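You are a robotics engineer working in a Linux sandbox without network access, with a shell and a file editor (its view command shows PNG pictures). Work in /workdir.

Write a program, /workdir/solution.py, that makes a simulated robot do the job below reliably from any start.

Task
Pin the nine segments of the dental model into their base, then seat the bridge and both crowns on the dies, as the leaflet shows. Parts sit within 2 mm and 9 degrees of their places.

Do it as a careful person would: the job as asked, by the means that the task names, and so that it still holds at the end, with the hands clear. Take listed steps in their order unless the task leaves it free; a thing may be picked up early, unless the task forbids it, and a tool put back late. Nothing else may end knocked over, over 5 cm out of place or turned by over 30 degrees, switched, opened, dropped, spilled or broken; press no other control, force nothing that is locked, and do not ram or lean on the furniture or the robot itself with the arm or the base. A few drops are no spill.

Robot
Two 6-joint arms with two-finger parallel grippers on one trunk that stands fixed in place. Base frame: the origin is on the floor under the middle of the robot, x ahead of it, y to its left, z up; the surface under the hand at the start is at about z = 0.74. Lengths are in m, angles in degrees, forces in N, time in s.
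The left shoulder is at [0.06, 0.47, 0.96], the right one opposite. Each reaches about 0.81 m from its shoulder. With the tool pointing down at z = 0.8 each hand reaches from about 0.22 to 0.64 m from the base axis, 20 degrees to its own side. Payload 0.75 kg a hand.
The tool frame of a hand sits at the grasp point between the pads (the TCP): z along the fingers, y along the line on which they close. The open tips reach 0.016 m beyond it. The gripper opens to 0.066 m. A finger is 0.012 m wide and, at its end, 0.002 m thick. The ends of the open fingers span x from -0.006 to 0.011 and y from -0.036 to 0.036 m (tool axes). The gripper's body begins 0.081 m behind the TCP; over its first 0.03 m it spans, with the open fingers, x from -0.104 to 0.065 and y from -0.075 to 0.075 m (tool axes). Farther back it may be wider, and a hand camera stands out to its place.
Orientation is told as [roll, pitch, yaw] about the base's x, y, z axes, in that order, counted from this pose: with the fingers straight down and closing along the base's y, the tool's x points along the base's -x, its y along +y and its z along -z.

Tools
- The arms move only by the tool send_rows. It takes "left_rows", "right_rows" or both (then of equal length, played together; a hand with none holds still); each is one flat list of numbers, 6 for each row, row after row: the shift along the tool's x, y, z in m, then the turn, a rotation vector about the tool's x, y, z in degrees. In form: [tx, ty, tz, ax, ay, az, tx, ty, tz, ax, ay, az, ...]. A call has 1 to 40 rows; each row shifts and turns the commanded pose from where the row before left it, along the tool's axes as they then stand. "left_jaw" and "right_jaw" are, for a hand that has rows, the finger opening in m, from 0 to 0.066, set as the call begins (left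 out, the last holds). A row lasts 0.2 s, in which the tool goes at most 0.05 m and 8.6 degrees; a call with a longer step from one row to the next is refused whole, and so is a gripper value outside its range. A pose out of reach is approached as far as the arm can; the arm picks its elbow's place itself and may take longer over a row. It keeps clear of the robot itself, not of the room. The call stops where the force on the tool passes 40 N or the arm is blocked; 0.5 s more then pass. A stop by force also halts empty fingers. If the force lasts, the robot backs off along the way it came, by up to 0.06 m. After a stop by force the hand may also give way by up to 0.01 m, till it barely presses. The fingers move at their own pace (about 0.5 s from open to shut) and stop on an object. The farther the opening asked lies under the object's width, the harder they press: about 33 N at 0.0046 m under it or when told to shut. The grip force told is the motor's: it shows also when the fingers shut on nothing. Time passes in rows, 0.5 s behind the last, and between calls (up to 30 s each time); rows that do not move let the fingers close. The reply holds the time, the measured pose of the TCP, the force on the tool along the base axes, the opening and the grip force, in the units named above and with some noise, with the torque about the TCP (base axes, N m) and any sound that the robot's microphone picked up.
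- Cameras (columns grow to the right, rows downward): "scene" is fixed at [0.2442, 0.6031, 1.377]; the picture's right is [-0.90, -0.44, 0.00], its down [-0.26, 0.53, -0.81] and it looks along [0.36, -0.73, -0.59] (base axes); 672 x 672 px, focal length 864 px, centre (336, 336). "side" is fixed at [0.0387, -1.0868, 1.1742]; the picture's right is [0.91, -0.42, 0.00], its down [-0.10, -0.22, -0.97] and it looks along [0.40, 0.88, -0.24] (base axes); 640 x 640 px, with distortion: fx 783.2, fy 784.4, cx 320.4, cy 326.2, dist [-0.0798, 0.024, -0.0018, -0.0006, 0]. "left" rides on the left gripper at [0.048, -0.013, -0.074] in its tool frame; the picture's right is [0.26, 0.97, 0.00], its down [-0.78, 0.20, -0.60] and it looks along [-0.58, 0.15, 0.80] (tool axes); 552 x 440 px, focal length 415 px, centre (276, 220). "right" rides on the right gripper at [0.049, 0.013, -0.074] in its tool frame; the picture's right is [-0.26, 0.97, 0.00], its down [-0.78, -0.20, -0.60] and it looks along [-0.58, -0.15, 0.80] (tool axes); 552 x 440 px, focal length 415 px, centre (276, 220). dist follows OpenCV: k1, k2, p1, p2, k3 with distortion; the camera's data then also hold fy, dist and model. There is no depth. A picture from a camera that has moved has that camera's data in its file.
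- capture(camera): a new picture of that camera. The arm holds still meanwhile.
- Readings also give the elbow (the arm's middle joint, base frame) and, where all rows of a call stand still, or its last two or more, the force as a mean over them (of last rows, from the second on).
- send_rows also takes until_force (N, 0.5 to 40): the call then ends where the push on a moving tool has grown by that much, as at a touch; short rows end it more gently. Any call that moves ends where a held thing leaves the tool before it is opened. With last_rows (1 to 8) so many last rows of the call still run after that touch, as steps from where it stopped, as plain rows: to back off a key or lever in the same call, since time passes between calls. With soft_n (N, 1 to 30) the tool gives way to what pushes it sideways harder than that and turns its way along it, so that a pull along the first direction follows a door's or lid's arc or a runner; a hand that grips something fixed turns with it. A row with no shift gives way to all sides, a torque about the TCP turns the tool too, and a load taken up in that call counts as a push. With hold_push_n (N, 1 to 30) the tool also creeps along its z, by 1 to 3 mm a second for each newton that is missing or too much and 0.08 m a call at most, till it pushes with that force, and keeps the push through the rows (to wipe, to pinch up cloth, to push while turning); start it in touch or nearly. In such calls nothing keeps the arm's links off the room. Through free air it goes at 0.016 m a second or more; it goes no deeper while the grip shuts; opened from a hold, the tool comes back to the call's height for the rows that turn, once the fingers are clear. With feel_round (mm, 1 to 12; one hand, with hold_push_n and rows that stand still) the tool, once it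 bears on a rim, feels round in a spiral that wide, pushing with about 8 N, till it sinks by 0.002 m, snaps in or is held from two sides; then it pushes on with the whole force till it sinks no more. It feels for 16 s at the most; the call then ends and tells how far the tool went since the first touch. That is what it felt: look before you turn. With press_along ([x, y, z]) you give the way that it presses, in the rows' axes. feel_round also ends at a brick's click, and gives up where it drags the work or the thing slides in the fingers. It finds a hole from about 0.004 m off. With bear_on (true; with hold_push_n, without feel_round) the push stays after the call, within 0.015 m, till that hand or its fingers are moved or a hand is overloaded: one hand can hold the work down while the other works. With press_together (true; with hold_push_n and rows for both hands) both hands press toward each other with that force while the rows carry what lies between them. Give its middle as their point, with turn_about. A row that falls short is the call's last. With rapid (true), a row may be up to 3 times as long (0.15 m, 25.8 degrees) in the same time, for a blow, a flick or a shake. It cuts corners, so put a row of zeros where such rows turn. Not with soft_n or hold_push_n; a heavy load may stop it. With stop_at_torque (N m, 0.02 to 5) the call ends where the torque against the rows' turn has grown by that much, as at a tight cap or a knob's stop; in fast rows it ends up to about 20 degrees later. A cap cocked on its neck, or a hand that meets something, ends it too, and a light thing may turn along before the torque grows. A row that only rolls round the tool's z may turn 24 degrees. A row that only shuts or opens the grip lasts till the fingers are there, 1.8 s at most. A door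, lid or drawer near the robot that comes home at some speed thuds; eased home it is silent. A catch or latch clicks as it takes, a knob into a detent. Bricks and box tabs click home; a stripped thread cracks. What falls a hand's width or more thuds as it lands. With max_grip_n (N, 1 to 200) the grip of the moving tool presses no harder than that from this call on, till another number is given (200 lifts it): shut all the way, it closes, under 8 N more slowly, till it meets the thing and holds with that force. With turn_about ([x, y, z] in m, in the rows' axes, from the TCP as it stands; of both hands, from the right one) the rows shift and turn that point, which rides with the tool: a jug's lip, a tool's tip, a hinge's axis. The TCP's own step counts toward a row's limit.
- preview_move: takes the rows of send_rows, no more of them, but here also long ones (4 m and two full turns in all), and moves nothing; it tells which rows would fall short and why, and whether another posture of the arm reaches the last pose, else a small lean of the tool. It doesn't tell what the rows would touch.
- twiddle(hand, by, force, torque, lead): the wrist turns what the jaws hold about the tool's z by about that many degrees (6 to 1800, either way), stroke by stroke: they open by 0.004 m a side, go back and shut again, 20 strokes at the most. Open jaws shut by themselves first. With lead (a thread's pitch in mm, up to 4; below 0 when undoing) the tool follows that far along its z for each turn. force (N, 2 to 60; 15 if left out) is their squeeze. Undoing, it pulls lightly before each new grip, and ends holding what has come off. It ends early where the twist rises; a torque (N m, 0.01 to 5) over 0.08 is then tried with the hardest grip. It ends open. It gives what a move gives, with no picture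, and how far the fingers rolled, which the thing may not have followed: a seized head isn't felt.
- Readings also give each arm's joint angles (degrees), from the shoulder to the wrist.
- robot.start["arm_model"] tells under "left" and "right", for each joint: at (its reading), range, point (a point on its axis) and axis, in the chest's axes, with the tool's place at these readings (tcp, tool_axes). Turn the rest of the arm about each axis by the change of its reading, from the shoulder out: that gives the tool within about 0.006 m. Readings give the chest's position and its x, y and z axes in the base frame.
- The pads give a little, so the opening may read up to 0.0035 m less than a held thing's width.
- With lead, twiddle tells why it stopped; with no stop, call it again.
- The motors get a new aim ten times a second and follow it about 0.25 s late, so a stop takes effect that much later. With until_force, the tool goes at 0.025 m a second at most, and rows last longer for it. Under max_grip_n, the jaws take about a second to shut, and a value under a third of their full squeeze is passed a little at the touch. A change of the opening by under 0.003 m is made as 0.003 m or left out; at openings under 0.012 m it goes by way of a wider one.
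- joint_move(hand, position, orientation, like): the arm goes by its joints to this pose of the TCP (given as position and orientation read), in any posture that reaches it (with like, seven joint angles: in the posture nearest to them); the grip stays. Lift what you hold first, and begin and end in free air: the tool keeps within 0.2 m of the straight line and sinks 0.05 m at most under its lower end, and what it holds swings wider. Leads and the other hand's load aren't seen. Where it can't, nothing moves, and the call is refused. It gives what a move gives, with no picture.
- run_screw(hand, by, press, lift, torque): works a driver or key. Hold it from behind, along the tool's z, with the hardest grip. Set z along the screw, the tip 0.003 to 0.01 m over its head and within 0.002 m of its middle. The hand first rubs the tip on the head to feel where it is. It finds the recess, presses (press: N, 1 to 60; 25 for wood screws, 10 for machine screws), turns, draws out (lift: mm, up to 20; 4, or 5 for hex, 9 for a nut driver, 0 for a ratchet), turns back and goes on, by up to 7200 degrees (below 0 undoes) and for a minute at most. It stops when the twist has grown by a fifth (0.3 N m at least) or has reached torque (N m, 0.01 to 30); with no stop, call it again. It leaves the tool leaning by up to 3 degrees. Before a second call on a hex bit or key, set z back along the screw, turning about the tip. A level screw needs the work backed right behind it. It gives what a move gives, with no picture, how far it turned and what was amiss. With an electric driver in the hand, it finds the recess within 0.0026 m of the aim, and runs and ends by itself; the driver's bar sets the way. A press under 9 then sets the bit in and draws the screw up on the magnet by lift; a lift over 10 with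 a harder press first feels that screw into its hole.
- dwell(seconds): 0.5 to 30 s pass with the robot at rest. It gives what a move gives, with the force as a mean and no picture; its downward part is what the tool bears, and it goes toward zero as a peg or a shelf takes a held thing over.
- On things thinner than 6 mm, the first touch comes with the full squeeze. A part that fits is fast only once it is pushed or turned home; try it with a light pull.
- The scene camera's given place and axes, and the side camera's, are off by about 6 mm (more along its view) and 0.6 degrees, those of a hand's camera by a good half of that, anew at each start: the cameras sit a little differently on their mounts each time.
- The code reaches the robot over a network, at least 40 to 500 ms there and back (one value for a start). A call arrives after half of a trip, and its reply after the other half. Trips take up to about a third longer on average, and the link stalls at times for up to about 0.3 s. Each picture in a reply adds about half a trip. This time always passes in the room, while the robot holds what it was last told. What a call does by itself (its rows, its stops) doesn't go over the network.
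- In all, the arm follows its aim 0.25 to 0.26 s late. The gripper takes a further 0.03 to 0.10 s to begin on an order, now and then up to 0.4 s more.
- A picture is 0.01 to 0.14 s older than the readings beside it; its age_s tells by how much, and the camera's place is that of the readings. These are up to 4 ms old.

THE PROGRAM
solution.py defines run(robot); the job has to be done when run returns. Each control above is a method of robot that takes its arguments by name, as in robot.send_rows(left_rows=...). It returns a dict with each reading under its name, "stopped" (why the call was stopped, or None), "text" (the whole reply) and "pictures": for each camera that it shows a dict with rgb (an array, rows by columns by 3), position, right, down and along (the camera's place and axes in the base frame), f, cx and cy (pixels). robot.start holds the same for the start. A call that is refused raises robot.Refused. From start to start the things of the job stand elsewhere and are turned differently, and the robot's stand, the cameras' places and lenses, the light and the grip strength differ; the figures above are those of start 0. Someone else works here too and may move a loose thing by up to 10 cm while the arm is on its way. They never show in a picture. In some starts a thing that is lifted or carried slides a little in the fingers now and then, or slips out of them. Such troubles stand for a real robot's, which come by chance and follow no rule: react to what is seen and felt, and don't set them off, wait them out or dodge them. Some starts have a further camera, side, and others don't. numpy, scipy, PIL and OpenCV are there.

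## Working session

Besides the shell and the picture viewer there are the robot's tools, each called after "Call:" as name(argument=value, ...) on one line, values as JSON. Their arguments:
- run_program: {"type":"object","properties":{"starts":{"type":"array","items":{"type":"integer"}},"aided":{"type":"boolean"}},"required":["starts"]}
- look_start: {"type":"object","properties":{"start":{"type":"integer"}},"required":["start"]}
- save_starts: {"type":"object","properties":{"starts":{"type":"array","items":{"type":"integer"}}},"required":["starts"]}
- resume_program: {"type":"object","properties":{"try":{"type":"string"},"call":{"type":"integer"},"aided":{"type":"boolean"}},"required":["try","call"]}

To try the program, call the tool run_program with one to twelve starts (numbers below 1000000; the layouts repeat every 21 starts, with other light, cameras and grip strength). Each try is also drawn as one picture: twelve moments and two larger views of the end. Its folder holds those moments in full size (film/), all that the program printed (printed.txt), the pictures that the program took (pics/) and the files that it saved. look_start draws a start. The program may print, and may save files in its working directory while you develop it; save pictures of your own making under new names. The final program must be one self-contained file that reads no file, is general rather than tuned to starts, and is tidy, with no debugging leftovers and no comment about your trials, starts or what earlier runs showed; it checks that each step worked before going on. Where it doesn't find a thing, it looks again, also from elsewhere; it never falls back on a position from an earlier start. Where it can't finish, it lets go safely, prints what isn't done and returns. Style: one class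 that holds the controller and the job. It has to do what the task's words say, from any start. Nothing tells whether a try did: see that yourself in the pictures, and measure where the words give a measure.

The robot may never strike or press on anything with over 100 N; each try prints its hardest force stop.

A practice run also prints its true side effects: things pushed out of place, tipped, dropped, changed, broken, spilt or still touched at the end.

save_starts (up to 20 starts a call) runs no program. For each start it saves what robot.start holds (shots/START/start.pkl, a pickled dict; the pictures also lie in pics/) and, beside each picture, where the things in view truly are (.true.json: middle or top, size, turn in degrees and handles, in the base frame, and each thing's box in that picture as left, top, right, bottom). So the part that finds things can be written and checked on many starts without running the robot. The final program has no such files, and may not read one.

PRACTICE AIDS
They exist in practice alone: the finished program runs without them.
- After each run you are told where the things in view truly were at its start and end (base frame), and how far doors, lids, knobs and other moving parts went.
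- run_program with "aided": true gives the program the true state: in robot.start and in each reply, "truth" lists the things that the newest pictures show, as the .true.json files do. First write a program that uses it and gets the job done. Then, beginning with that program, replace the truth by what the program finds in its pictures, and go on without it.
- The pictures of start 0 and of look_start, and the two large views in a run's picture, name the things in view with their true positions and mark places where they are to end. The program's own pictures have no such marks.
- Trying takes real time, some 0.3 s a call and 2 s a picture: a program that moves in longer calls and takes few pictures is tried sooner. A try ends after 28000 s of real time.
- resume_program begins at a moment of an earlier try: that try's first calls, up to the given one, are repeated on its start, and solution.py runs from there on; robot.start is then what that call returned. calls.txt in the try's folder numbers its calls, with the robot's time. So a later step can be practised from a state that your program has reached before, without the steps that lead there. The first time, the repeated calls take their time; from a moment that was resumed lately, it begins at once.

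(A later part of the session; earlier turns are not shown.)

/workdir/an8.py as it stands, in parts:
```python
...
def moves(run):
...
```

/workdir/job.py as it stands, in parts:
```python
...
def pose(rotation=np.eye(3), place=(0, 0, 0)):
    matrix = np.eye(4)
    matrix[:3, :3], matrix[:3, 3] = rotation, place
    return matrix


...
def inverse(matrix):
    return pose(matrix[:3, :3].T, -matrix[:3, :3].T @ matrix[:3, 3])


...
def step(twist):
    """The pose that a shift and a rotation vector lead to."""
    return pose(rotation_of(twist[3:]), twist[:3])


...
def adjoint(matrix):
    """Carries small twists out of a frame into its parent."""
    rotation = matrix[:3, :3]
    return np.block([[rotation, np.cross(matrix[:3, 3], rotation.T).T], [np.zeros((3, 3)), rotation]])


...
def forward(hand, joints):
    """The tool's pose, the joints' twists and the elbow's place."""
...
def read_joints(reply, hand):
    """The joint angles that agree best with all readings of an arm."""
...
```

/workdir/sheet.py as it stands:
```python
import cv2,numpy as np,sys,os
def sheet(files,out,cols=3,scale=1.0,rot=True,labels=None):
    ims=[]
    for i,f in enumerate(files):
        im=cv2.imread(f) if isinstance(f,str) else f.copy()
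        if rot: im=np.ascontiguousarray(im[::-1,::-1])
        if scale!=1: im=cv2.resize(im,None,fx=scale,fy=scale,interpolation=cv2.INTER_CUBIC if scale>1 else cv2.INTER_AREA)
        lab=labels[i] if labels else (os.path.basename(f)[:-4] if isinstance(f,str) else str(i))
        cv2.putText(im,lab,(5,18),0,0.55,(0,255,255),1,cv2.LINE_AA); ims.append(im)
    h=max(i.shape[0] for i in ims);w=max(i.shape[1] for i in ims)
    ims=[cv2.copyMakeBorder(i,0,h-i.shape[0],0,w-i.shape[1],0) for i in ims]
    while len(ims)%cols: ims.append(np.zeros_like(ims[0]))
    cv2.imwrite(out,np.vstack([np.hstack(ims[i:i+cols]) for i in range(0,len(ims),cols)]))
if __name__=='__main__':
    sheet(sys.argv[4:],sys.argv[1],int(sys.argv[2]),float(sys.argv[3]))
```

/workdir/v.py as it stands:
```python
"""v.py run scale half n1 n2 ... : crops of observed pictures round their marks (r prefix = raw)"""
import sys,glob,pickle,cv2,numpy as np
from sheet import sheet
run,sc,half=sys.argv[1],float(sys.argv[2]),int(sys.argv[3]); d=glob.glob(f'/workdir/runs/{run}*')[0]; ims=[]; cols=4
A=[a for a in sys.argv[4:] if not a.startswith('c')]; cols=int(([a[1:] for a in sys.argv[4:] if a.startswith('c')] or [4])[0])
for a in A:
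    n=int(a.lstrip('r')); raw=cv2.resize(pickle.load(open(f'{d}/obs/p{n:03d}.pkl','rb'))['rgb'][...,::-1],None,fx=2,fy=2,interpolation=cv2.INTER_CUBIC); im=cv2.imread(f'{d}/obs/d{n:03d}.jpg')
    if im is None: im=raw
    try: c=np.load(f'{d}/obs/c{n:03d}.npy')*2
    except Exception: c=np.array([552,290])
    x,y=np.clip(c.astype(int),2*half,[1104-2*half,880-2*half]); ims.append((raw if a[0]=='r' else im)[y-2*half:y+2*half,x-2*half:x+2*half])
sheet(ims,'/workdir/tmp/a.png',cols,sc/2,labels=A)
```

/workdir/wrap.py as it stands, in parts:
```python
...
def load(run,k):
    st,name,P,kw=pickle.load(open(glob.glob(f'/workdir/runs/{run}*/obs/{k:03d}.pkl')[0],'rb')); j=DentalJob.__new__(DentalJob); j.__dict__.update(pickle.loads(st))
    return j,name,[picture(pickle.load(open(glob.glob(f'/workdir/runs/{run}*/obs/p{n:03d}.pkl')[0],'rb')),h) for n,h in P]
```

Call:
run_program(starts=[5,2,7], aided=true)

```text
start 5: the program ran to its end; ended at 189 s after 165 calls; force stops 0; side effects: none; picture: runs/022_start5/film.png
truly, at the start (base frame, m): front teeth segment middle [0.399, 0.18, 0.768], turned -53.0 degrees; canine segment middle [0.425, 0.142, 0.768], turned -53.0 degrees; premolar segment middle [0.378, -0.136, 0.768], turned -81.0 degrees; blue die middle [0.396, -0.244, 0.767], turned -81.0 degrees; green die middle [0.445, 0.114, 0.767], turned -53.0 degrees; purple die middle [0.384, -0.171, 0.767], turned -81.0 degrees; bare ridge segment middle [0.401, -0.277, 0.763], turned -81.0 degrees; red die middle [0.367, 0.217, 0.767], turned -53.0 degrees; back molar segment middle [0.39, -0.207, 0.767], turned -81.0 degrees; gold crown middle [0.533, -0.115, 0.75], turned -124.0 degrees; white crown middle [0.483, -0.19, 0.75],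 turned -124.0 degrees; silver bridge middle [0.508, -0.153, 0.75], turned -34.0 degrees; die stand middle [0.406, 0.166, 0.751], turned -53.0 degrees; die stand middle [0.39, -0.207, 0.751], turned -81.0 degrees; mixing tile middle [0.508, -0.153, 0.743], turned -124.0 degrees
truly, at the end (base frame, m): front teeth segment middle [0.518, -0.033, 0.79], turned -75.0 degrees; canine segment middle [0.427, 0.14, 0.768], turned -52.0 degrees; premolar segment middle [0.378, -0.136, 0.768], turned -81.0 degrees; blue die middle [0.396, -0.244, 0.767], turned -81.0 degrees; green die middle [0.448, 0.113, 0.767], turned -52.0 degrees; purple die middle [0.384, -0.171, 0.767], turned -81.0 degrees; bare ridge segment middle [0.401, -0.277, 0.763], turned -81.0 degrees; red die middle [0.367, 0.215, 0.767], turned -52.0 degrees; back molar segment middle [0.39, -0.207, 0.767], turned -81.0 degrees; gold crown middle [0.533, -0.115, 0.75], turned -124.0 degrees; white crown middle [0.483, -0.19, 0.75], turned -124.0 degrees; silver bridge middle [0.508, -0.153, 0.75], turned -34.0 degrees; die stand middle [0.408, 0.164, 0.751], turned -52.0 degrees; mixing tile middle [0.508, -0.153, 0.743], turned -124.0 degrees; die stand middle [0.39, -0.207, 0.751], turned -81.0 degrees; leaflet middle [0.774, -0.03, 0.873], turned -82.0 degrees
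  File "/workdir/job.py", line 983, in take
    raise Trouble(f'the {name} is not in the hand')
job.Trouble: the canine segment is not in the hand

start 2: the program ran to its end; ended at 186 s after 200 calls; force stops 0; side effects: none; picture: runs/022_start2/film.png
truly, at the start (base frame, m): front teeth segment middle [0.546, 0.183, 0.768], turned -96.0 degrees; canine segment middle [0.538, 0.137, 0.768], turned -96.0 degrees; premolar segment middle [0.444, -0.173, 0.768], turned -86.0 degrees; blue die middle [0.452, -0.282, 0.767], turned -86.0 degrees; green die middle [0.534, 0.103, 0.767], turned -96.0 degrees; purple die middle [0.446, -0.209, 0.767], turned -86.0 degrees; bare ridge segment middle [0.454, -0.316, 0.763], turned -86.0 degrees; red die middle [0.548, 0.232, 0.767], turned -96.0 degrees; back molar segment middle [0.449, -0.245, 0.767], turned -86.0 degrees; gold crown middle [0.544, -0.187, 0.75], turned -98.0 degrees; white crown middle [0.533, -0.276, 0.75], turned -98.0 degrees; silver bridge middle [0.539, -0.232, 0.75], turned -8.0 degrees; die stand middle [0.541, 0.167, 0.751], turned -96.0 degrees; die stand middle [0.449, -0.244, 0.751], turned -86.0 degrees; mixing tile middle [0.539, -0.232, 0.743], turned -98.0 degrees; leaflet middle [0.71, 0.125, 0.873], turned -91.0 degrees
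truly, at the end (base frame, m): front teeth segment middle [0.517, -0.033, 0.79], turned -76.0 degrees; canine segment middle [0.523, -0.014, 0.79], turned -142.0 degrees; premolar segment middle [0.444, -0.173, 0.768], turned -86.0 degrees; blue die middle [0.452, -0.282, 0.767], turned -86.0 degrees; green die middle [0.533, 0.103, 0.767], turned -97.0 degrees; purple die middle [0.592, -0.057, 0.748], turned 85.0 degrees; bare ridge segment middle [0.454, -0.316, 0.763], turned -86.0 degrees; red die middle [0.548, 0.232, 0.767], turned -97.0 degrees; back molar segment middle [0.449, -0.245, 0.767], turned -86.0 degrees; gold crown middle [0.544, -0.187, 0.75], turned -98.0 degrees; white crown middle [0.533, -0.276, 0.75], turned -98.0 degrees; silver bridge middle [0.539, -0.232, 0.75], turned -8.0 degrees; die stand middle [0.54, 0.168, 0.751], turned -97.0 degrees; mixing tile middle [0.539, -0.232, 0.743], turned -98.0 degrees; die stand middle [0.449, -0.244, 0.751], turned -86.0 degrees; leaflet middle [0.71, 0.125, 0.873], turned -91.0 degrees
  File "/workdir/job.py", line 995, in look_at_seat
    raise Trouble(f'the {name} is not to be seen at its seat')
job.Trouble: the purple die is not to be seen at its seat

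start 7: the program ran to its end; ended at 147 s after 121 calls; force stops 0; side effects: dm canine is still touched; dm canine does not stay where it was left; picture: runs/022_start7/film.png
truly, at the start (base frame, m): front teeth segment middle [0.42, 0.182, 0.768], turned -96.0 degrees; canine segment middle [0.412, 0.136, 0.768], turned -96.0 degrees; premolar segment middle [0.5, -0.164, 0.768], turned -110.0 degrees; blue die middle [0.462, -0.267, 0.767], turned -110.0 degrees; green die middle [0.409, 0.102, 0.767], turned -96.0 degrees; purple die middle [0.487, -0.198, 0.767], turned -110.0 degrees; bare ridge segment middle [0.45, -0.298, 0.763], turned -110.0 degrees; red die middle [0.422, 0.231, 0.767], turned -96.0 degrees; back molar segment middle [0.475, -0.231, 0.767], turned -110.0 degrees; gold crown middle [0.584, -0.209, 0.75], turned -85.0 degrees; white crown middle [0.592, -0.299, 0.75], turned -85.0 degrees; silver bridge middle [0.589, -0.254, 0.75], turned 5.0 degrees; die stand middle [0.416, 0.166, 0.751], turned -96.0 degrees; die stand middle [0.475, -0.231, 0.751], turned -110.0 degrees; mixing tile middle [0.588, -0.254, 0.743], turned -85.0 degrees; leaflet middle [0.747, 0.112, 0.873], turned -108.0 degrees
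truly, at the end (base frame, m): front teeth segment middle [0.517, -0.033, 0.79], turned -75.0 degrees; canine segment middle [0.524, -0.018, 0.812], turned -138.0 degrees; premolar segment middle [0.5, -0.164, 0.768], turned -110.0 degrees; blue die middle [0.462, -0.267, 0.767], turned -110.0 degrees; green die middle [0.41, 0.101, 0.767], turned -96.0 degrees; purple die middle [0.487, -0.198, 0.767], turned -110.0 degrees; bare ridge segment middle [0.45, -0.298, 0.763], turned -110.0 degrees; red die middle [0.422, 0.231, 0.767], turned -96.0 degrees; back molar segment middle [0.475, -0.231, 0.767], turned -110.0 degrees; gold crown middle [0.584, -0.209, 0.75], turned -85.0 degrees; white crown middle [0.592, -0.299, 0.75], turned -85.0 degrees; silver bridge middle [0.589, -0.254, 0.75], turned 5.0 degrees; die stand middle [0.475, -0.231, 0.751], turned -110.0 degrees; mixing tile middle [0.588, -0.254, 0.743], turned -85.0 degrees; die stand middle [0.416, 0.166, 0.751], turned -96.0 degrees; leaflet middle [0.747, 0.112, 0.873], turned -108.0 degrees
  File "/workdir/job.py", line 995, in look_at_seat
    raise Trouble(f'the {name} is not to be seen at its seat')
job.Trouble: the canine segment is not to be seen at its seat
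```

```bash
cd /workdir && cat > lg.sh <<'E'
#!/bin/bash
# lg.sh run part [part2]: compact log of a part
awk -v p="== $2" 'index($0,"== ")==1{on=index($0,p)==1} on' runs/$1*/full.txt | grep -v "^  File\|^    [a-z~^]\+[ .(_~^]" | sed -E 's/ +/ /g; s/ [0-9.]+s$//; s/\[ /[/g; s/ \]/]/g' | awk '/^ m[0-9]/{printf "%s;",$0;m=1;next} {if(m)print "";m=0;print}'
E
chmod +x lg.sh; ./lg.sh 022_start5 front; ./lg.sh 022_start5 canine
```

```text
== front call 26 t 37.7
 o13 c28l left 0.94/230 [-0.5 -0.3 -2.1] [-0.1 0.3 0.2]
 shown front 0.92/105
 o14 c30l left 0.96/546 [-0.2 0.1 -0.1] [0. 0. -0.]
 shown front 0.95/204
 m31 l [-0.6 -1.9 -0.4] 0.4; m32 l [-0.8 0.8 -0.2] 0.4; m33 l [0.2 -0.2 -0.6] 0.3; m34 l [0.2 0. 0.1] 0.2;
 o15 c35l left 0.80/588 [0.1 -0. 0.6] [-0.1 -0. -0.]
 shown front 0.74/241
 grip miss [-0.07 0.17 -0.51]
 width 24.1 26.62104947862366 0.0
 m37 l [-0.4 0.3 0.5] 0.3; m38 l [-0.4 0.8 0.1] 0.3; m39 l [0.4 -0.1 0.5] 0.1;
 o16 c40l front 0.73/220 [2.1 -0.3 -0.9] [1. 3.1 4.1]
 o17 c43r base 0.84/256 [0.1 -3.4 -0.7] [-0.2 -0.3 -0.3]
 o18 c44l base 0.89/138 [0.4 -0.5 -0.8] [-0. 0.1 0.1]
 o19 c43r+44l front 0.74/291 [-0.3 -0.6 0.6] [0.6 -0.1 -0.2]
 at seat [-2.34 -1.5 27.] [0.7 0.54 -0.21]
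 m45 l [-0.5 3.8 -3.9] 0.9; m46 l [-0.5 -2. -1.2] 0.7; m47 l [0.2 -1.7 4.2] 0.4; m48 l [0.1 1.2 -1.] 0.3; m49 l [-0.2 -1.3 0.4] 0.2; m50 l [-0.4 -0.1 0.5] 0.3;
 o20 c51r base 0.86/239 [-0.2 -0.1 -0.3] [-0. 0. 0.]
 o21 c52l base 0.84/170 [-0.5 0.5 -0.4] [0. 0.2 -0.2]
 o22 c51r+52l front 0.76/292 [-0.1 -0. -0.] [-0.2 -0.1 -0.3]
 at seat [0.52 -0.1 17.88] [-0.6 -0.4 -0.82]
 m53 l [-0.4 -1.8 1.] 0.3; m54 l [-0.1 0.6 -1.3] 0.3; m55 l [1.2 -0.5 1.7] 0.3; m56 l [-0.2 -0.2 -0.7] 0.2; m57 l [0.6 -0.1 0.3] 0.4; m58 l [0.2 0.2 0.5] 0.1; m59 l [-0.7 -1.1 -0.3] 0.2; m60 l [-0. 0.9 -0.1] 0.3;
 o23 c61r base 0.88/233 [-0.2 0.1 -0.1] [0. -0. 0.1]
 o24 c62l base 0.81/164 [-0.5 -0.1 0.4] [-0.1 0. 0.]
 o25 c61r+62l front 0.73/290 [-0.1 -0.2 0.1] [0. 0.1 0.1]
 at seat [-0.88 0.6 12.19] [-0.17 -0. 0.14]
 miss 1.089710169980481
 m63 l [0.1 0.1 -0.1] 0.1; m64 l [-0.4 0.3 -1.] 0.3; m65 l [-0.3 -1.6 0.4] 0.1; m66 l [-0.8 1.3 -1.6] 0.1; m67 l [-0.4 0.9 -1.4] 0.4; m68 l [-0.2 -0.4 -0.5] 0.3; m69 l [0.5 0.5 0.1] 0.3; m70 l [-0.3 0.2 -1.1] 0.3;
 o26 c71r base 0.86/233 [-0.1 -0.1 -0.3] [-0. 0. -0.]
 o27 c72l base 0.80/162 [-0.2 -0. -1.2] [0.1 0.1 0.1]
 o28 c71r+72l front 0.73/290 [-0.1 -0.1 0.1] [-0.1 0.1 0.1]
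 at seat [-0.55 -0.17 12.74] [-0.25 0.09 -0.32]
 miss 0.588231073924128
 m73 l [-0.6 -0.2 -0.] 0.4; m74 l [1.2 0.2 1.8] 0.2; m75 l [-0.6 -0.3 -1.3] 0.2; m76 l [0.4 0.6 -0.3] 0.3; m77 l [0.5 0.7 0.5] 0.2; m78 l [-0.9 0.2 -0.8] 0.4; m79 l [0.4 0. 0.5] 0.2; m80 l [-0.2 -0.4 0.9] 0.4;
 o29 c81r base 0.80/234 [0.1 0.1 0.1] [0.1 0. -0.]
 o30 c82l base 0.83/161 [0.1 0.8 1.] [0.1 -0.1 -0.1]
 o31 c81r+82l front 0.73/290 [-0. -0. 0.1] [0. -0.1 -0.]
 at seat [1.11 -0.54 12.69] [-0.2 -0.64 -0.13]
 miss 1.3715431989672926
 m83 l [-0.1 -0.3 -0.6] 0.1; m84 l [0.1 1.4 -1.1] 0.2; m85 l [-0.6 -0.9 0.2] 0.2; m86 l [0.2 -0.1 0.2] 0.3;
 o32 c87r base 0.82/232 [0.2 -0. -0.] [0. -0. -0.]
 o33 c88l base 0.80/166 [0.4 -0.7 -0.8] [-0.2 0.1 0.1]
 o34 c87r+88l front 0.76/290 [-0.1 -0.1 0.1] [0.1 -0. -0.1]
 at seat [-0.57 -0.22 13.6] [0.04 -0.24 -0.36]
 miss 0.5638135728388959
 m89 l [1.9 -1.4 4.4] 0.8; m90 l [-0.7 -1.4 0.6] 0.4; m91 l [0.2 0.4 -1.4] 0.2; m92 l [-1.2 0.3 -1.1] 0.3; m93 l [-0. -0.2 -0.3] 0.2; m94 l [-0.3 -0.2 -0.4] 0.1; m95 l [-0.1 0.2 -0.1] 0.3; m96 l [0.4 0.7 -0.5] 0.3;
 o35 c97r base 0.79/232 [-0.1 0.1 0.] [0. 0. 0.]
 o36 c98l base 0.82/166 [-0.4 0.6 -0.7] [0.1 0. -0.1]
 o37 c97r+98l front 0.62/285 [0.1 0.2 0.3] [1. -0.5 0.8]
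 at seat [0.16 1.01 12.99] [1.14 -0.6 0.72]
 miss 1.3519018542792869
 m99 l [0.3 0. -0.5] 0.2; m100 l [0.4 -0.3 0.7] 0.1; m101 l [-0.2 0.2 0.1] 0.1; m102 l [-0.3 -0.3 -0.6] 0.3; m103 l [0.3 -0.4 0.1] 0.2; m104 l [0. 0.7 0.7] 0.2; m105 l [-0.7 -0.3 0.1] 0.2; m106 l [-0.2 0.6 -0.2] 0.4;
 o38 c107r base 0.85/232 [-0. 0. -0.] [0. -0. 0.]
 o39 c108l base 0.82/167 [-1.1 -0.5 -1.] [0.2 0.3 -0.2]
 o40 c107r+108l front 0.64/283 [0.1 0.1 -0.] [0.8 -0.2 0.2]
 at seat [-0.84 1.16 13.39] [0.82 -0.35 -0.05]
 miss 1.4600001204992943
 room 0.0
 m109 l [1.5 -1. 4.5] 0.7;
 o41 c110r base 0.83/231 [0.1 -0. 0.] [0. -0. -0.]
 o42 c111l base 0.81/160 [0.9 -0.2 0.9] [-0.1 -0.2 0.1]
 o43 c110r+111l front 0.70/283 [-0. 0.2 -0.] [0.2 -0.1 -0.3]
 at seat [1.02 0.61 11.08] [0.73 -0.25 -0.33]
 m112 l [-1.1 -1.1 -1.] 0.5; m113 l [-0.8 -0.1 -1.9] 0.5; m114 l [-0.6 -0.8 -0.4] 0.2;
 o44 c115r base 0.84/260 [-0. -0. -0.] [-0. 0. 0.]
 o45 c116l base 0.89/128 [0.4 -0.1 0.8] [0. -0.2 0.1]
 o46 c115r+116l front 0.69/287 [0. 0.1 0.1] [0.3 -0.1 -0.2]
 at seat [1.5 -0.4 30.11] [0.73 -0.42 -0.6]
 m117 l [0.1 0.5 -1.] 0.3; m118 l [0.8 0. 1.1] 0.4; m119 l [-0.7 -0.2 -0.8] 0.5; m120 l [0.3 1.1 0.2] 0.4;
 o47 c121r base 0.82/238 [-0. -0. -0.] [-0. -0. 0.]
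 o48 c122l base 0.87/173 [0.5 -0. 0.8] [-0.1 0.1 0.1]
 o49 c121r+122l front 0.77/286 [-0. 0.1 0.] [-0.3 -0.3 -0.7]
 at seat [-1.12 0.3 16.28] [-1.25 0.15 -0.58]
 m123 l [-0.7 -1. -0.7] 0.4; m124 l [0.3 0.2 0.7] 0.3; m125 l [-0.4 -0.8 0.5] 0.2; m126 l [0.1 0.2 -0.4] 0.4;
 o50 c127r base 0.83/231 [0. -0. -0.1] [-0. -0. 0.]
 o51 c128l base 0.81/161 [0.4 0.3 0.6] [-0. 0. 0.3]
 o52 c127r+128l front 0.77/286 [-0.1 -0.1 0.2] [-0. 0.1 0.2]
 at seat [-0.08 -0.23 11.67] [-0.1 0.29 0.25]
 miss 0.3311170879492595
 room 0.0
 m129 l [-0.6 -0.5 0.4] 0.1;
 o53 c130r base 0.83/231 [0. -0. -0.] [-0. -0. 0.]
 o54 c131l base 0.74/164 [-1.1 -0.3 -1.6] [0. 0.1 -0.1]
 o55 c130r+131l front 0.75/279 [-0.1 -0.2 0.1] [-0.8 0.4 0.]
 at seat [0.19 0.15 9.14] [-0.42 0.18 0.24]
 m132 l [0.4 0.1 -0.5] 0.2;
 o56 c133r base 0.81/230 [-0. -0.1 -0.1] [-0. -0. 0.]
 o57 c134l base 0.64/150 [0.5 -0.1 0.4] [0. 0. -0.]
 o58 c133r+134l front 0.73/257 [-0. -0.1 0.2] [-0.1 -0.3 0.]
 at seat [-0.14 -0.18 3.88] [0.38 -0.47 0.23]
 m135 l [-0.7 0.1 1.1] 0.1;
 o59 c136r base 0.79/231 [0.1 -0.1 -0.1] [-0. -0. -0.]
 o60 c137l base 0.70/157 [-0.4 0.3 -0.4] [-0. -0. -0.1]
 o61 c136r+137l front 0.73/257 [-0.1 -0. 0.1] [-0.3 0.1 0.2]
 at seat [-0.02 -0.39 2.12] [0.74 -0.16 0.26]
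 m138 l [0.2 -0.6 0.1] 0.3;
 o62 c139r base 0.82/231 [0. -0. -0.] [-0. -0. 0.]
 o63 c140l base 0.72/163 [0.1 -0.2 -0.1] [-0. -0. -0.]
 o64 c139r+140l front 0.67/258 [-0.2 -0.3 0.1] [-0.8 0.4 0.1]
 at seat [0.29 -0.3 0.69] [0.14 -0.11 0.05]
 m142 l [-0.9 -0.7 0.9] 0.3; m143 l [0.2 -0. 0.5] 0.2; m144 l [-0.4 -1.3 1.] 0.4;
 o65 c146r base 0.83/320 [0. -0. -0.1] [-0. -0. 0.]
 o66 c147l base 0.91/202 [0.4 0. -0.5] [0. -0.2 0.]
 o67 c146r+147l front 0.89/214 [-0. 0. 0.1] [-0. -0. -0.]
 at seat [0.47 -0.26 0.01] [-0.43 0.3 0.03]
 SEATED front teeth segment [0.47 -0.26 0.01] [-0.43 0.3 0.03]
== canine call 147 t 165.6
 o68 c149l left 0.98/65 [1.5 -0. -0.5] [-0.1 -0.1 0.6]
 shown canine 1.00/34
 o69 c151l left 0.99/245 [-0.3 -0.3 0.1] [0.2 0.1 0.4]
 shown canine 1.00/94
 m152 l [0.2 -1.5 0.1] 0.4; m153 l [0.2 -2.5 1.2] 0.5; m154 l [-0.5 1.1 -1.3] 0.4; m155 l [-0.2 0.4 0.4] 0.3; m156 l [-0.1 0.3 -0.5] 0.2; m157 l [0. -0.7 -0.3] 0.6; m158 l [0. 0. 0.3] 0.3; m159 l [-0.4 -0.2 0.] 0.1;
 o70 c160l left 0.89/324 [-0.2 0.1 -0.1] [-0. -0. 0.1]
 shown canine 0.77/130
 grip miss [0.15 -0.5 0.16]
 width 0.0 7.3745884152138 3.6624522453213997
 m162 l [-0.1 0. -0.5] 0.1; m163 l [-0.4 -0.2 -0.] 0.1; m164 l [-0.7 0.2 -0.5] 0.3;
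 o71 c165l canine FAIL 0.01/140 [0. 0. 0.] [0. 0. 0.]
Traceback (most recent call last):
job.Trouble: the canine segment is not in the hand
```

```bash
cd /workdir && cat > an10.py <<'E'
from an8 import *
np.set_printoptions(formatter={'float':'{:5.2f}'.format})
D=np.degrees; allr=[]
for run in sys.argv[1:]:
    M=[m for m in moves(run) if m.k=='j']; G=[]
    for m in M:
        w=np.sign(m.q-m.q0); dec=(abs(m.q-m.q0)>np.radians(.12)).all()
        if not dec: continue
        for g in G:
            if g[0].h==m.h and (np.sign(g[0].q-g[0].q0)==w).all() and abs(g[0].q-m.q).max()<.03 and m.n-g[-1].n<14: g.append(m); break
        else: G.append([m])
    for g in G:
        if len(g)<5: continue
        E=np.array([m.c-m.q for m in g]); R=E-np.median(E,0); T,J,_=forward(g[0].h,g[0].q); C=R@(adjoint(at(*-T[:3,3]))@J).T*[1,1,1,57,57,57]
        print(run,g[0].h[0],g[0].n,len(g),'step',D(g[-1].q-g[-1].q0),'sd',D(R.std(0)),'cart',C.std(0)); allr+=list(C)
        if len(g)>20 and not 'done' in dir():
            done=1
            for m,r,c in zip(g,R,C): print('   ',m.n,'%.1f'%m.dt,D(r),c)
print(np.std(allr,0),np.median(np.abs(allr),0)*1.48)
E
python3 an10.py 022_start5 022_start2 022_start7
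```

```text
022_start5 l 45 6 step [-0.41 -1.67  0.50  2.34 -0.15 -2.31] sd [ 0.05  0.08  0.11  0.25  0.18  0.26] cart [ 0.40  0.98  1.53  0.19  0.21  0.18]
022_start5 l 54 13 step [ 0.58  1.65 -0.50 -3.12  0.55  3.46] sd [ 0.06  0.08  0.11  0.31  0.12  0.30] cart [ 0.42  0.59  0.78  0.13  0.16  0.11]
022_start2 l 47 5 step [ 0.41 -2.00  2.00 -1.88 -1.27  1.27] sd [ 0.04  0.06  0.14  0.19  0.11  0.26] cart [ 0.26  0.40  0.63  0.07  0.13  0.13]
022_start2 l 48 5 step [-0.50  1.63 -1.05  2.49  0.33 -1.70] sd [ 0.04  0.15  0.35  0.26  0.32  0.23] cart [ 0.32  0.37  0.22  0.13  0.10  0.09]
022_start2 r 162 6 step [ 0.19  0.23  0.45 -1.34 -0.79  1.51] sd [ 0.07  0.14  0.33  0.27  0.30  0.20] cart [ 0.43  0.21  0.85  0.13  0.17  0.14]
022_start7 l 45 7 step [-0.19 -1.87  1.70  1.69 -0.77 -0.72] sd [ 0.10  0.10  0.22  0.34  0.23  0.35] cart [ 0.38  0.54  0.27  0.11  0.10  0.10]
022_start7 l 46 7 step [ 0.12  1.91 -1.77 -1.38  0.90  0.47] sd [ 0.06  0.10  0.23  0.27  0.22  0.31] cart [ 0.42  0.42  0.25  0.12  0.10  0.10]
[ 0.42  0.60  0.85  0.15  0.15  0.12] [ 0.47  0.54  0.78  0.18  0.18  0.11]
```

```bash
cd /workdir && ls runs/022_start5/pics | head -5; cat runs/022_start5/pics/$(ls runs/022_start5/pics | grep json | sed -n 9p); echo; python3 - <<'E'
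from an8 import *
import re
d='runs/022_start5'; L=pickle.load(open(d+'/calls.pkl','rb')); print(L[61][1:3],L[61][3])
F=sorted(glob.glob(d+'/pics/*.json')); print(len(F),F[:8],F[-1])
E
```

```text
000_left.json
000_left.png
000_right.json
000_right.png
000_scene.json
{"position": [0.4747, -0.1468, 0.8816], "right": [-0.8561, 0.5139, 0.0553], "down": [0.3076, 0.4205, 0.8536], "along": [0.4154, 0.7477, -0.518], "f": 415.4, "cx": 276.0, "cy": 220.0, "age_s": 0.051}
('capture', {'camera': 'left'}) {'stopped': None, 'text': 'taken', 'taken': '', 'truth': [{'name': 'front teeth segment', 'centre': [0.518, -0.032, 0.803], 'size': [0.042, 0.02, 0.034], 'yaw': -76.0, 'tilt': 1, 'foot_top_z': [0.785, 0.82]}, {'name': 'canine segment', 'centre': [0.426, 0.141, 0.768], 'size': [0.008, 0.014, 0.034], 'yaw': -52.0, 'tilt': 0, 'foot_top_z': [0.751, 0.785]}, {'name': 'premolar segment', 'centre': [0.378, -0.136, 0.768], 'size': [0.017, 0.014, 0.033], 'yaw': -81.0, 'tilt': 0, 'foot_top_z': [0.751, 0.784]}, {'name': 'blue die', 'centre': [0.396, -0.244, 0.767], 'size': [0.012, 0.014, 0.032], 'yaw': -81.0, 'tilt': 0, 'foot_top_z': [0.751, 0.782]}, {'name': 'green die', 'centre': [0.447, 0.114, 0.767], 'size': [0.014, 0.014, 0.032], 'yaw': -52.0, 'tilt': 0, 'foot_top_z': [0.751, 0.782]}, {'name': 'purple die', 'centre': [0.384, -0.171, 0.767], 'size': [0.008, 0.014, 0.032], 'yaw': -81.0, 'tilt': 0, 'foot_top_z': [0.751, 0.782]}, {'name': 'bare ridge segment', 'centre': [0.401, -0.277, 0.763], 'size': [0.008, 0.014, 0.025], 'yaw': -81.0, 'tilt': 0, 'foot_top_z': [0.751, 0.776]}, {'name': 'red die', 'centre': [0.367, 0.216, 0.767], 'size': [0.012, 0.014, 0.032], 'yaw': -52.0, 'tilt': 0, 'foot_top_z': [0.751, 0.782]}, {'name': 'back molar segment', 'centre': [0.39, -0.207, 0.767], 'size': [0.017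, 0.014, 0.033], 'yaw': -81.0, 'tilt': 0, 'foot_top_z': [0.751, 0.784]}, {'name': 'gold crown', 'centre': [0.533, -0.115, 0.75], 'size': [0.01, 0.01, 0.008], 'yaw': -124.0, 'tilt': 0, 'foot_top_z': [0.746, 0.754]}, {'name': 'white crown', 'centre': [0.483, -0.19, 0.75], 'size': [0.01, 0.01, 0.008], 'yaw': -124.0, 'tilt': 0, 'foot_top_z': [0.746, 0.754]}, {'name': 'silver bridge', 'centre': [0.508, -0.153, 0.75], 'size': [0.026, 0.01, 0.008], 'yaw': -34.0, 'tilt': 0, 'foot_top_z': [0.746, 0.754]}, {'name': 'mixing tile', 'centre': [0.508, -0.153, 0.743], 'size': [0.13, 0.048, 0.006], 'yaw': -124.0, 'tilt': 0, 'foot_top_z': [0.74, 0.746]}, {'name': 'die stand', 'centre': [0.39, -0.207, 0.751], 'size': [0.18, 0.048, 0.022], 'yaw': -81.0, 'tilt': 0, 'foot_top_z': [0.74, 0.762]}, {'name': 'die stand', 'centre': [0.407, 0.165, 0.751], 'size': [0.18, 0.048, 0.022], 'yaw': -52.0, 'tilt': 0, 'foot_top_z': [0.74, 0.762]}, {'name': 'leaflet', 'centre': [0.774, -0.03, 0.873], 'size': [0.42, 0.193, 0.265], 'yaw': -82.0, 'tilt': 0, 'foot_top_z': [0.74, 1.005]}]}
58 ['runs/022_start5/pics/000_left.json', 'runs/022_start5/pics/000_right.json', 'runs/022_start5/pics/000_scene.json', 'runs/022_start5/pics/000_side.json', 'runs/022_start5/pics/003_left.json', 'runs/022_start5/pics/007_right.json', 'runs/022_start5/pics/009_right.json', 'runs/022_start5/pics/012_right.json'] runs/022_start5/pics/192_left.json
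```

```bash
cd /workdir && cat > an11.py <<'E'
from an8 import *
np.set_printoptions(formatter={'float':'{:5.2f}'.format})
for run in sys.argv[1:]:
    d=glob.glob(f'runs/{run}*')[0]; L=pickle.load(open(d+'/calls.pkl','rb')); F=sorted(glob.glob(d+'/pics/*.json'),key=lambda f:int(os.path.basename(f).split('_')[0])); F=[f for f in F if '/000_' not in f]
    caps=[]; last=None; lk=None
    for n,k,kw,r in L:
        if k=='capture': caps.append((n,kw['camera'],last,lk))
        elif 'left_position' in r: last=r; lk=(n,k,kw.get('hand') or ('left' if 'left_rows' in kw else 'right'))
    print(len(caps),len(F)); R={h:[] for h in SIDE}
    for (n,h,r,lk),f in zip(caps,F):
        c=json.load(open(f)); C=pose(np.array([c['right'],c['down'],c['along']]).T,np.array(c['position'])*1e3); u,_,v=np.linalg.svd(C[:3,:3]); C[:3,:3]=u@v
        T=forward(h,read_joints(r,h))[0]; R[h].append((n,lk,T,C))
    for h in SIDE:
        still=[inverse(T)@C for n,lk,T,C in R[h] if lk[2]!=h] or [inverse(T)@C for n,lk,T,C in R[h]]; M=still[0]@step(np.mean([gap(still[0],s) for s in still],0))
        for kind in ('joint_move','send_rows','other'):
            E=np.array([np.r_[(C@inverse(M))[:3,3]-T[:3,3],np.degrees(gap(T@M,C)[3:])] for n,lk,T,C in R[h] if (lk[2]==h and lk[1]==kind) or (kind=='other' and lk[2]!=h)])
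            if len(E): print(run,h,kind,len(E),'mean',E.mean(0),'sd',E.std(0))
E
python3 an11.py 022_start5 022_start2
```

```text
54 54
022_start5 left joint_move 19 mean [ 0.03 -0.09 -0.06 -0.02  0.00  0.02] sd [ 0.55  0.30  0.66  0.12  0.13  0.09]
022_start5 left send_rows 11 mean [ 0.01  0.21  0.26  0.04 -0.00 -0.04] sd [ 0.33  0.20  0.24  0.10  0.05  0.09]
022_start5 right send_rows 7 mean [-0.62 -0.39  0.34 -0.09 -0.08 -0.06] sd [ 0.23  0.14  0.21  0.06  0.04  0.06]
022_start5 right other 17 mean [-0.00 -0.00 -0.00  0.00 -0.00 -0.00] sd [ 0.20  0.08  0.15  0.03  0.03  0.04]
71 71
022_start2 left joint_move 15 mean [ 0.14 -0.24 -0.02 -0.03  0.02  0.01] sd [ 0.25  0.24  0.27  0.05  0.03  0.06]
022_start2 left send_rows 13 mean [-0.01 -0.30  0.17 -0.04  0.00  0.01] sd [ 0.25  0.20  0.22  0.07  0.05  0.05]
022_start2 left other 8 mean [ 0.00 -0.00  0.00 -0.00 -0.00  0.00] sd [ 0.15  0.20  0.13  0.07  0.02  0.09]
022_start2 right joint_move 10 mean [-0.68  0.94 -0.33  0.04  0.05  0.14] sd [ 0.28  0.67  0.34  0.10  0.06  0.06]
022_start2 right send_rows 10 mean [-0.48  0.69  0.21  0.07  0.06  0.15] sd [ 0.24  0.52  0.25  0.12  0.06  0.09]
022_start2 right other 15 mean [-0.00 -0.00 -0.00 -0.00 -0.00 -0.00] sd [ 0.14  0.14  0.15  0.03  0.03  0.02]
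```

```bash
cd /workdir && ./lg.sh 022_start7 canine | cut -c1-150 | grep -v "base 0" | tail -22; echo; ./lg.sh 022_start2 canine | grep "seat\|miss\|width\|room"; ./lg.sh 022_start2 purple | cut -c1-150| grep -v "base 0"
```

```text
 o55 c91l left 0.96/270 [0.1 -0.9 -0.7] [-0.1 -0.1 0.1]
 shown canine 0.98/101
 m92 l [0.6 -2.5 1.] 0.8; m93 l [-0.5 0.9 -0.6] 0.4; m94 l [-0.7 -0.3 -1.1] 0.2; m95 l [-0.1 0.2 0.3] 0.2;
 o56 c96l left 0.81/352 [0.3 0.1 0.4] [0.1 0. 0.]
 shown canine 0.57/125
 grip miss [-0.51 -0.32 -0.01]
 width 4.8 7.496517202854966 6.738314373219041
 m98 l [-0.1 0.4 -0.4] 0.3; m99 l [0.4 -0.5 0.4] 0.2; m100 l [0.1 0.2 0.6] 0.2;
 o57 c101l canine 0.72/105 [-0. 0.7 0.2] [4.2 -0.2 -1.8]
 o60 c104r+105l canine 0.80/171 [-0. -0.4 -0.2] [-3.8 -0. 0.2]
 at seat [-1.95 -2.96 27.24] [-4.55 -0.21 0.38]
 m106 l [-1.6 0.2 -1.3] 0.5; m107 l [-1.2 0.4 -1.3] 0.2; m108 l [0.4 1.2 -0.4] 0.2; m109 l [-0.1 0. -0.1] 0.3;
 o63 c110r+111l canine 0.76/157 [-0. -0. -0.] [0. 0. 0.3]
 at seat [-3.35 -0.23 16.8] [-0.29 0.55 0.73]
 m112 l [0.1 -0.1 -0.9] 0.2; m113 l [1. -3.9 8.7] 0.9; m114 l [0.5 0.1 -0.3] 0.2; m115 l [0.5 -3.3 8.3] 0.8; m116 l [0.1 0.5 -1.4] 0.3; m117 l [1. -4.
 o66 c120r+121l canine FAIL 0.23/148 [0. 0. 0.] [0. 0. 0.]
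Traceback (most recent call last):
job.Trouble: the canine segment is not to be seen at its seat

 grip miss [0.58 0.44 -0.05]
 width 5.3 7.4047200775634 1.8507639397205748
 at seat [0.17 -1.31 31.13] [-0.86 0.47 -1.12]
 at seat [-2.03 -0.48 17.1] [0.18 -0.66 -0.92]
 at seat [-0.42 -0.2 11.91] [0.24 -0.42 -0.31]
 miss 0.22620046219765297
 room 6.392156205918671
 at seat [0.13 -0.25 7.41] [0.64 -0.17 -0.62]
 at seat [-0.26 -0.42 4.82] [1.94 -1.5 -5.57]
 at seat [0.16 -0.28 -0.16] [-0.97 -0.18 0.2]
== purple call 131 t 124.0
 o70 c133r right 0.95/367 [-2.1 -0.6 -1.9] [-0.1 0.2 -0.2]
 shown purple 0.78/30
 o71 c135r right 0.96/314 [0.2 0.7 -0.4] [0. -0.3 0.1]
 shown purple 0.96/135
 m136 r [-1.3 1.9 -0.6] 0.6; m137 r [0.8 -0.3 -0.4] 0.3; m138 r [-0.1 -0.6 -0.8] 0.4; m139 r [0.4 0.6 0.6] 0.2; m140 r [0.1 0.2 -0.1] 0.2; m141 r [-0.
 o72 c142r right 0.92/341 [0.3 -0.2 -0.6] [-0. 0. -0.1]
 shown purple 0.87/141
 grip miss [-0.49 -0.05 0.68]
 m143 r [0.1 -0.3 -0.1] 0.2; m144 r [-0.3 0.3 -0.3] 0.3;
 o73 c145r right 0.91/319 [-0.2 -0.2 -0.2] [0. -0. -0.]
 shown purple 0.82/119
 grip miss [-0.1 -0.13 -0.14]
 width 2.3 3.7295539840962153 4.372880438572285
 m147 r [0.5 1. 1.5] 0.4; m148 r [-0.2 -0. 0.1] 0.1; m149 r [-0.1 -0.4 -0.1] 0.2;
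 o74 c150r purple 0.74/90 [1. -0.3 -0.] [2.1 0.6 2.9]
 o77 c153l+154r purple 0.83/178 [-1.2 -0.4 0.8] [-1.4 2.6 -2.4]
 at seat [1.31 -2.84 29.71] [-1.66 2.76 -2.16]
 m155 r [0.1 -1.6 0.] 0.4; m156 r [-0.6 0.5 -1.9] 0.2; m157 r [0.3 0. 0.6] 0.3; m158 r [0.7 -0.8 0.2] 0.3;
 o80 c159l+160r purple 0.62/141 [0.4 -0. -0.2] [-0.2 0.5 -1.2]
 at seat [3.89 -0.3 17.] [-0.32 1.28 -0.67]
 m161 r [-1.2 -0.5 -1.3] 0.4; m162 r [0.1 -0.1 -0.2] 0.3;
 o83 c163l+164r purple 0.70/92 [-0. -0.1 -0.] [-0.2 -0. -0.6]
 at seat [0.99 -0.28 13.27] [-0.34 0.39 -0.5]
 miss 0.8500862055153094
 m165 r [-0.2 -0.5 -0.2] 0.3; m166 r [-0.2 0.5 -0.2] 0.2; m167 r [-0.1 0. 0.] 0.2; m168 r [0.5 -0. -0.] 0.3; m169 r [-0.1 0.2 -0.2] 0.3; m170 r [-0.5 
 o86 c173l+174r purple 0.59/90 [0.3 0. -0.1] [0. -0.1 -0.2]
 at seat [0.36 -0.3 12.78] [-0.14 0.48 -0.01]
 miss 0.33073216267389405
 room 9.882566427799919
 m175 r [1.1 0.2 2.5] 0.2;
 o89 c176l+177r purple 0.68/90 [0.9 -0.2 0.1] [-1.2 -4.6 -2.9]
 at seat [2.26 0.45 10.5] [-0.95 -4.84 -3.12]
 m178 r [-0.1 -0.3 -1.] 0.2; m179 r [-0.2 0.1 -0.3] 0.4; m180 r [0.1 1.5 1.5] 0.4;
 o92 c181l+182r purple 0.76/166 [0.4 -0.1 0.1] [0.1 -1.5 -0.6]
 at seat [2.57 1.59 31.93] [-0.52 -6.39 -3.69]
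 m183 r [0.9 -2.5 -1.] 0.4; m184 r [-0. 1.8 0.7] 0.4; m185 r [0.9 -0.7 0.8] 0.4; m186 r [-0.7 1. 0.1] 0.4; m187 r [-0.1 0.1 -0.] 0.1; m188 r [0.4 0.3 
 o95 c189l+190r purple 0.77/135 [-0. 0.1 0.1] [0.3 0.2 -0.1]
 at seat [3.08 0.45 17.01] [0.2 -0.38 -0.62]
 m191 r [-0.9 0.7 -0.4] 0.3; m192 r [3.3 2.8 8.6] 1.2; m193 r [-0.8 -0.2 -1.2] 0.5; m194 r [7.2 -3.5 5.3] 1.0;
 !! 195 joint_move {'stopped': 'stopped (right hand): the held thing left the tool; the commanded pose is now the measured one', 'stopped (right hand)
 m195 r [3.9 -6.3 -16.7] 1.2; m196 r [-1.2 2.2 4.3] 0.1; m197 r [-1.2 1.1 3.2] 0.3; m198 r [-3.1 -0.4 -4.6] 0.8;
 o98 c199l+200r purple FAIL 0.02/60 [0. 0. 0.] [0. 0. 0.]
Traceback (most recent call last):
job.Trouble: the purple die is not to be seen at its seat
```

```bash
cd /workdir && python3 v.py 022_start7 2 100 110 111 120 121 && cp tmp/a.png tmp/b.png && python3 v.py 022_start2 2 100 173 174 176 177 && python3 -c "
import cv2,numpy as np
cv2.imwrite('tmp/a.png',np.vstack([cv2.imread('tmp/b.png'),cv2.imread('tmp/a.png')]))"
```

```text
(no output)
```

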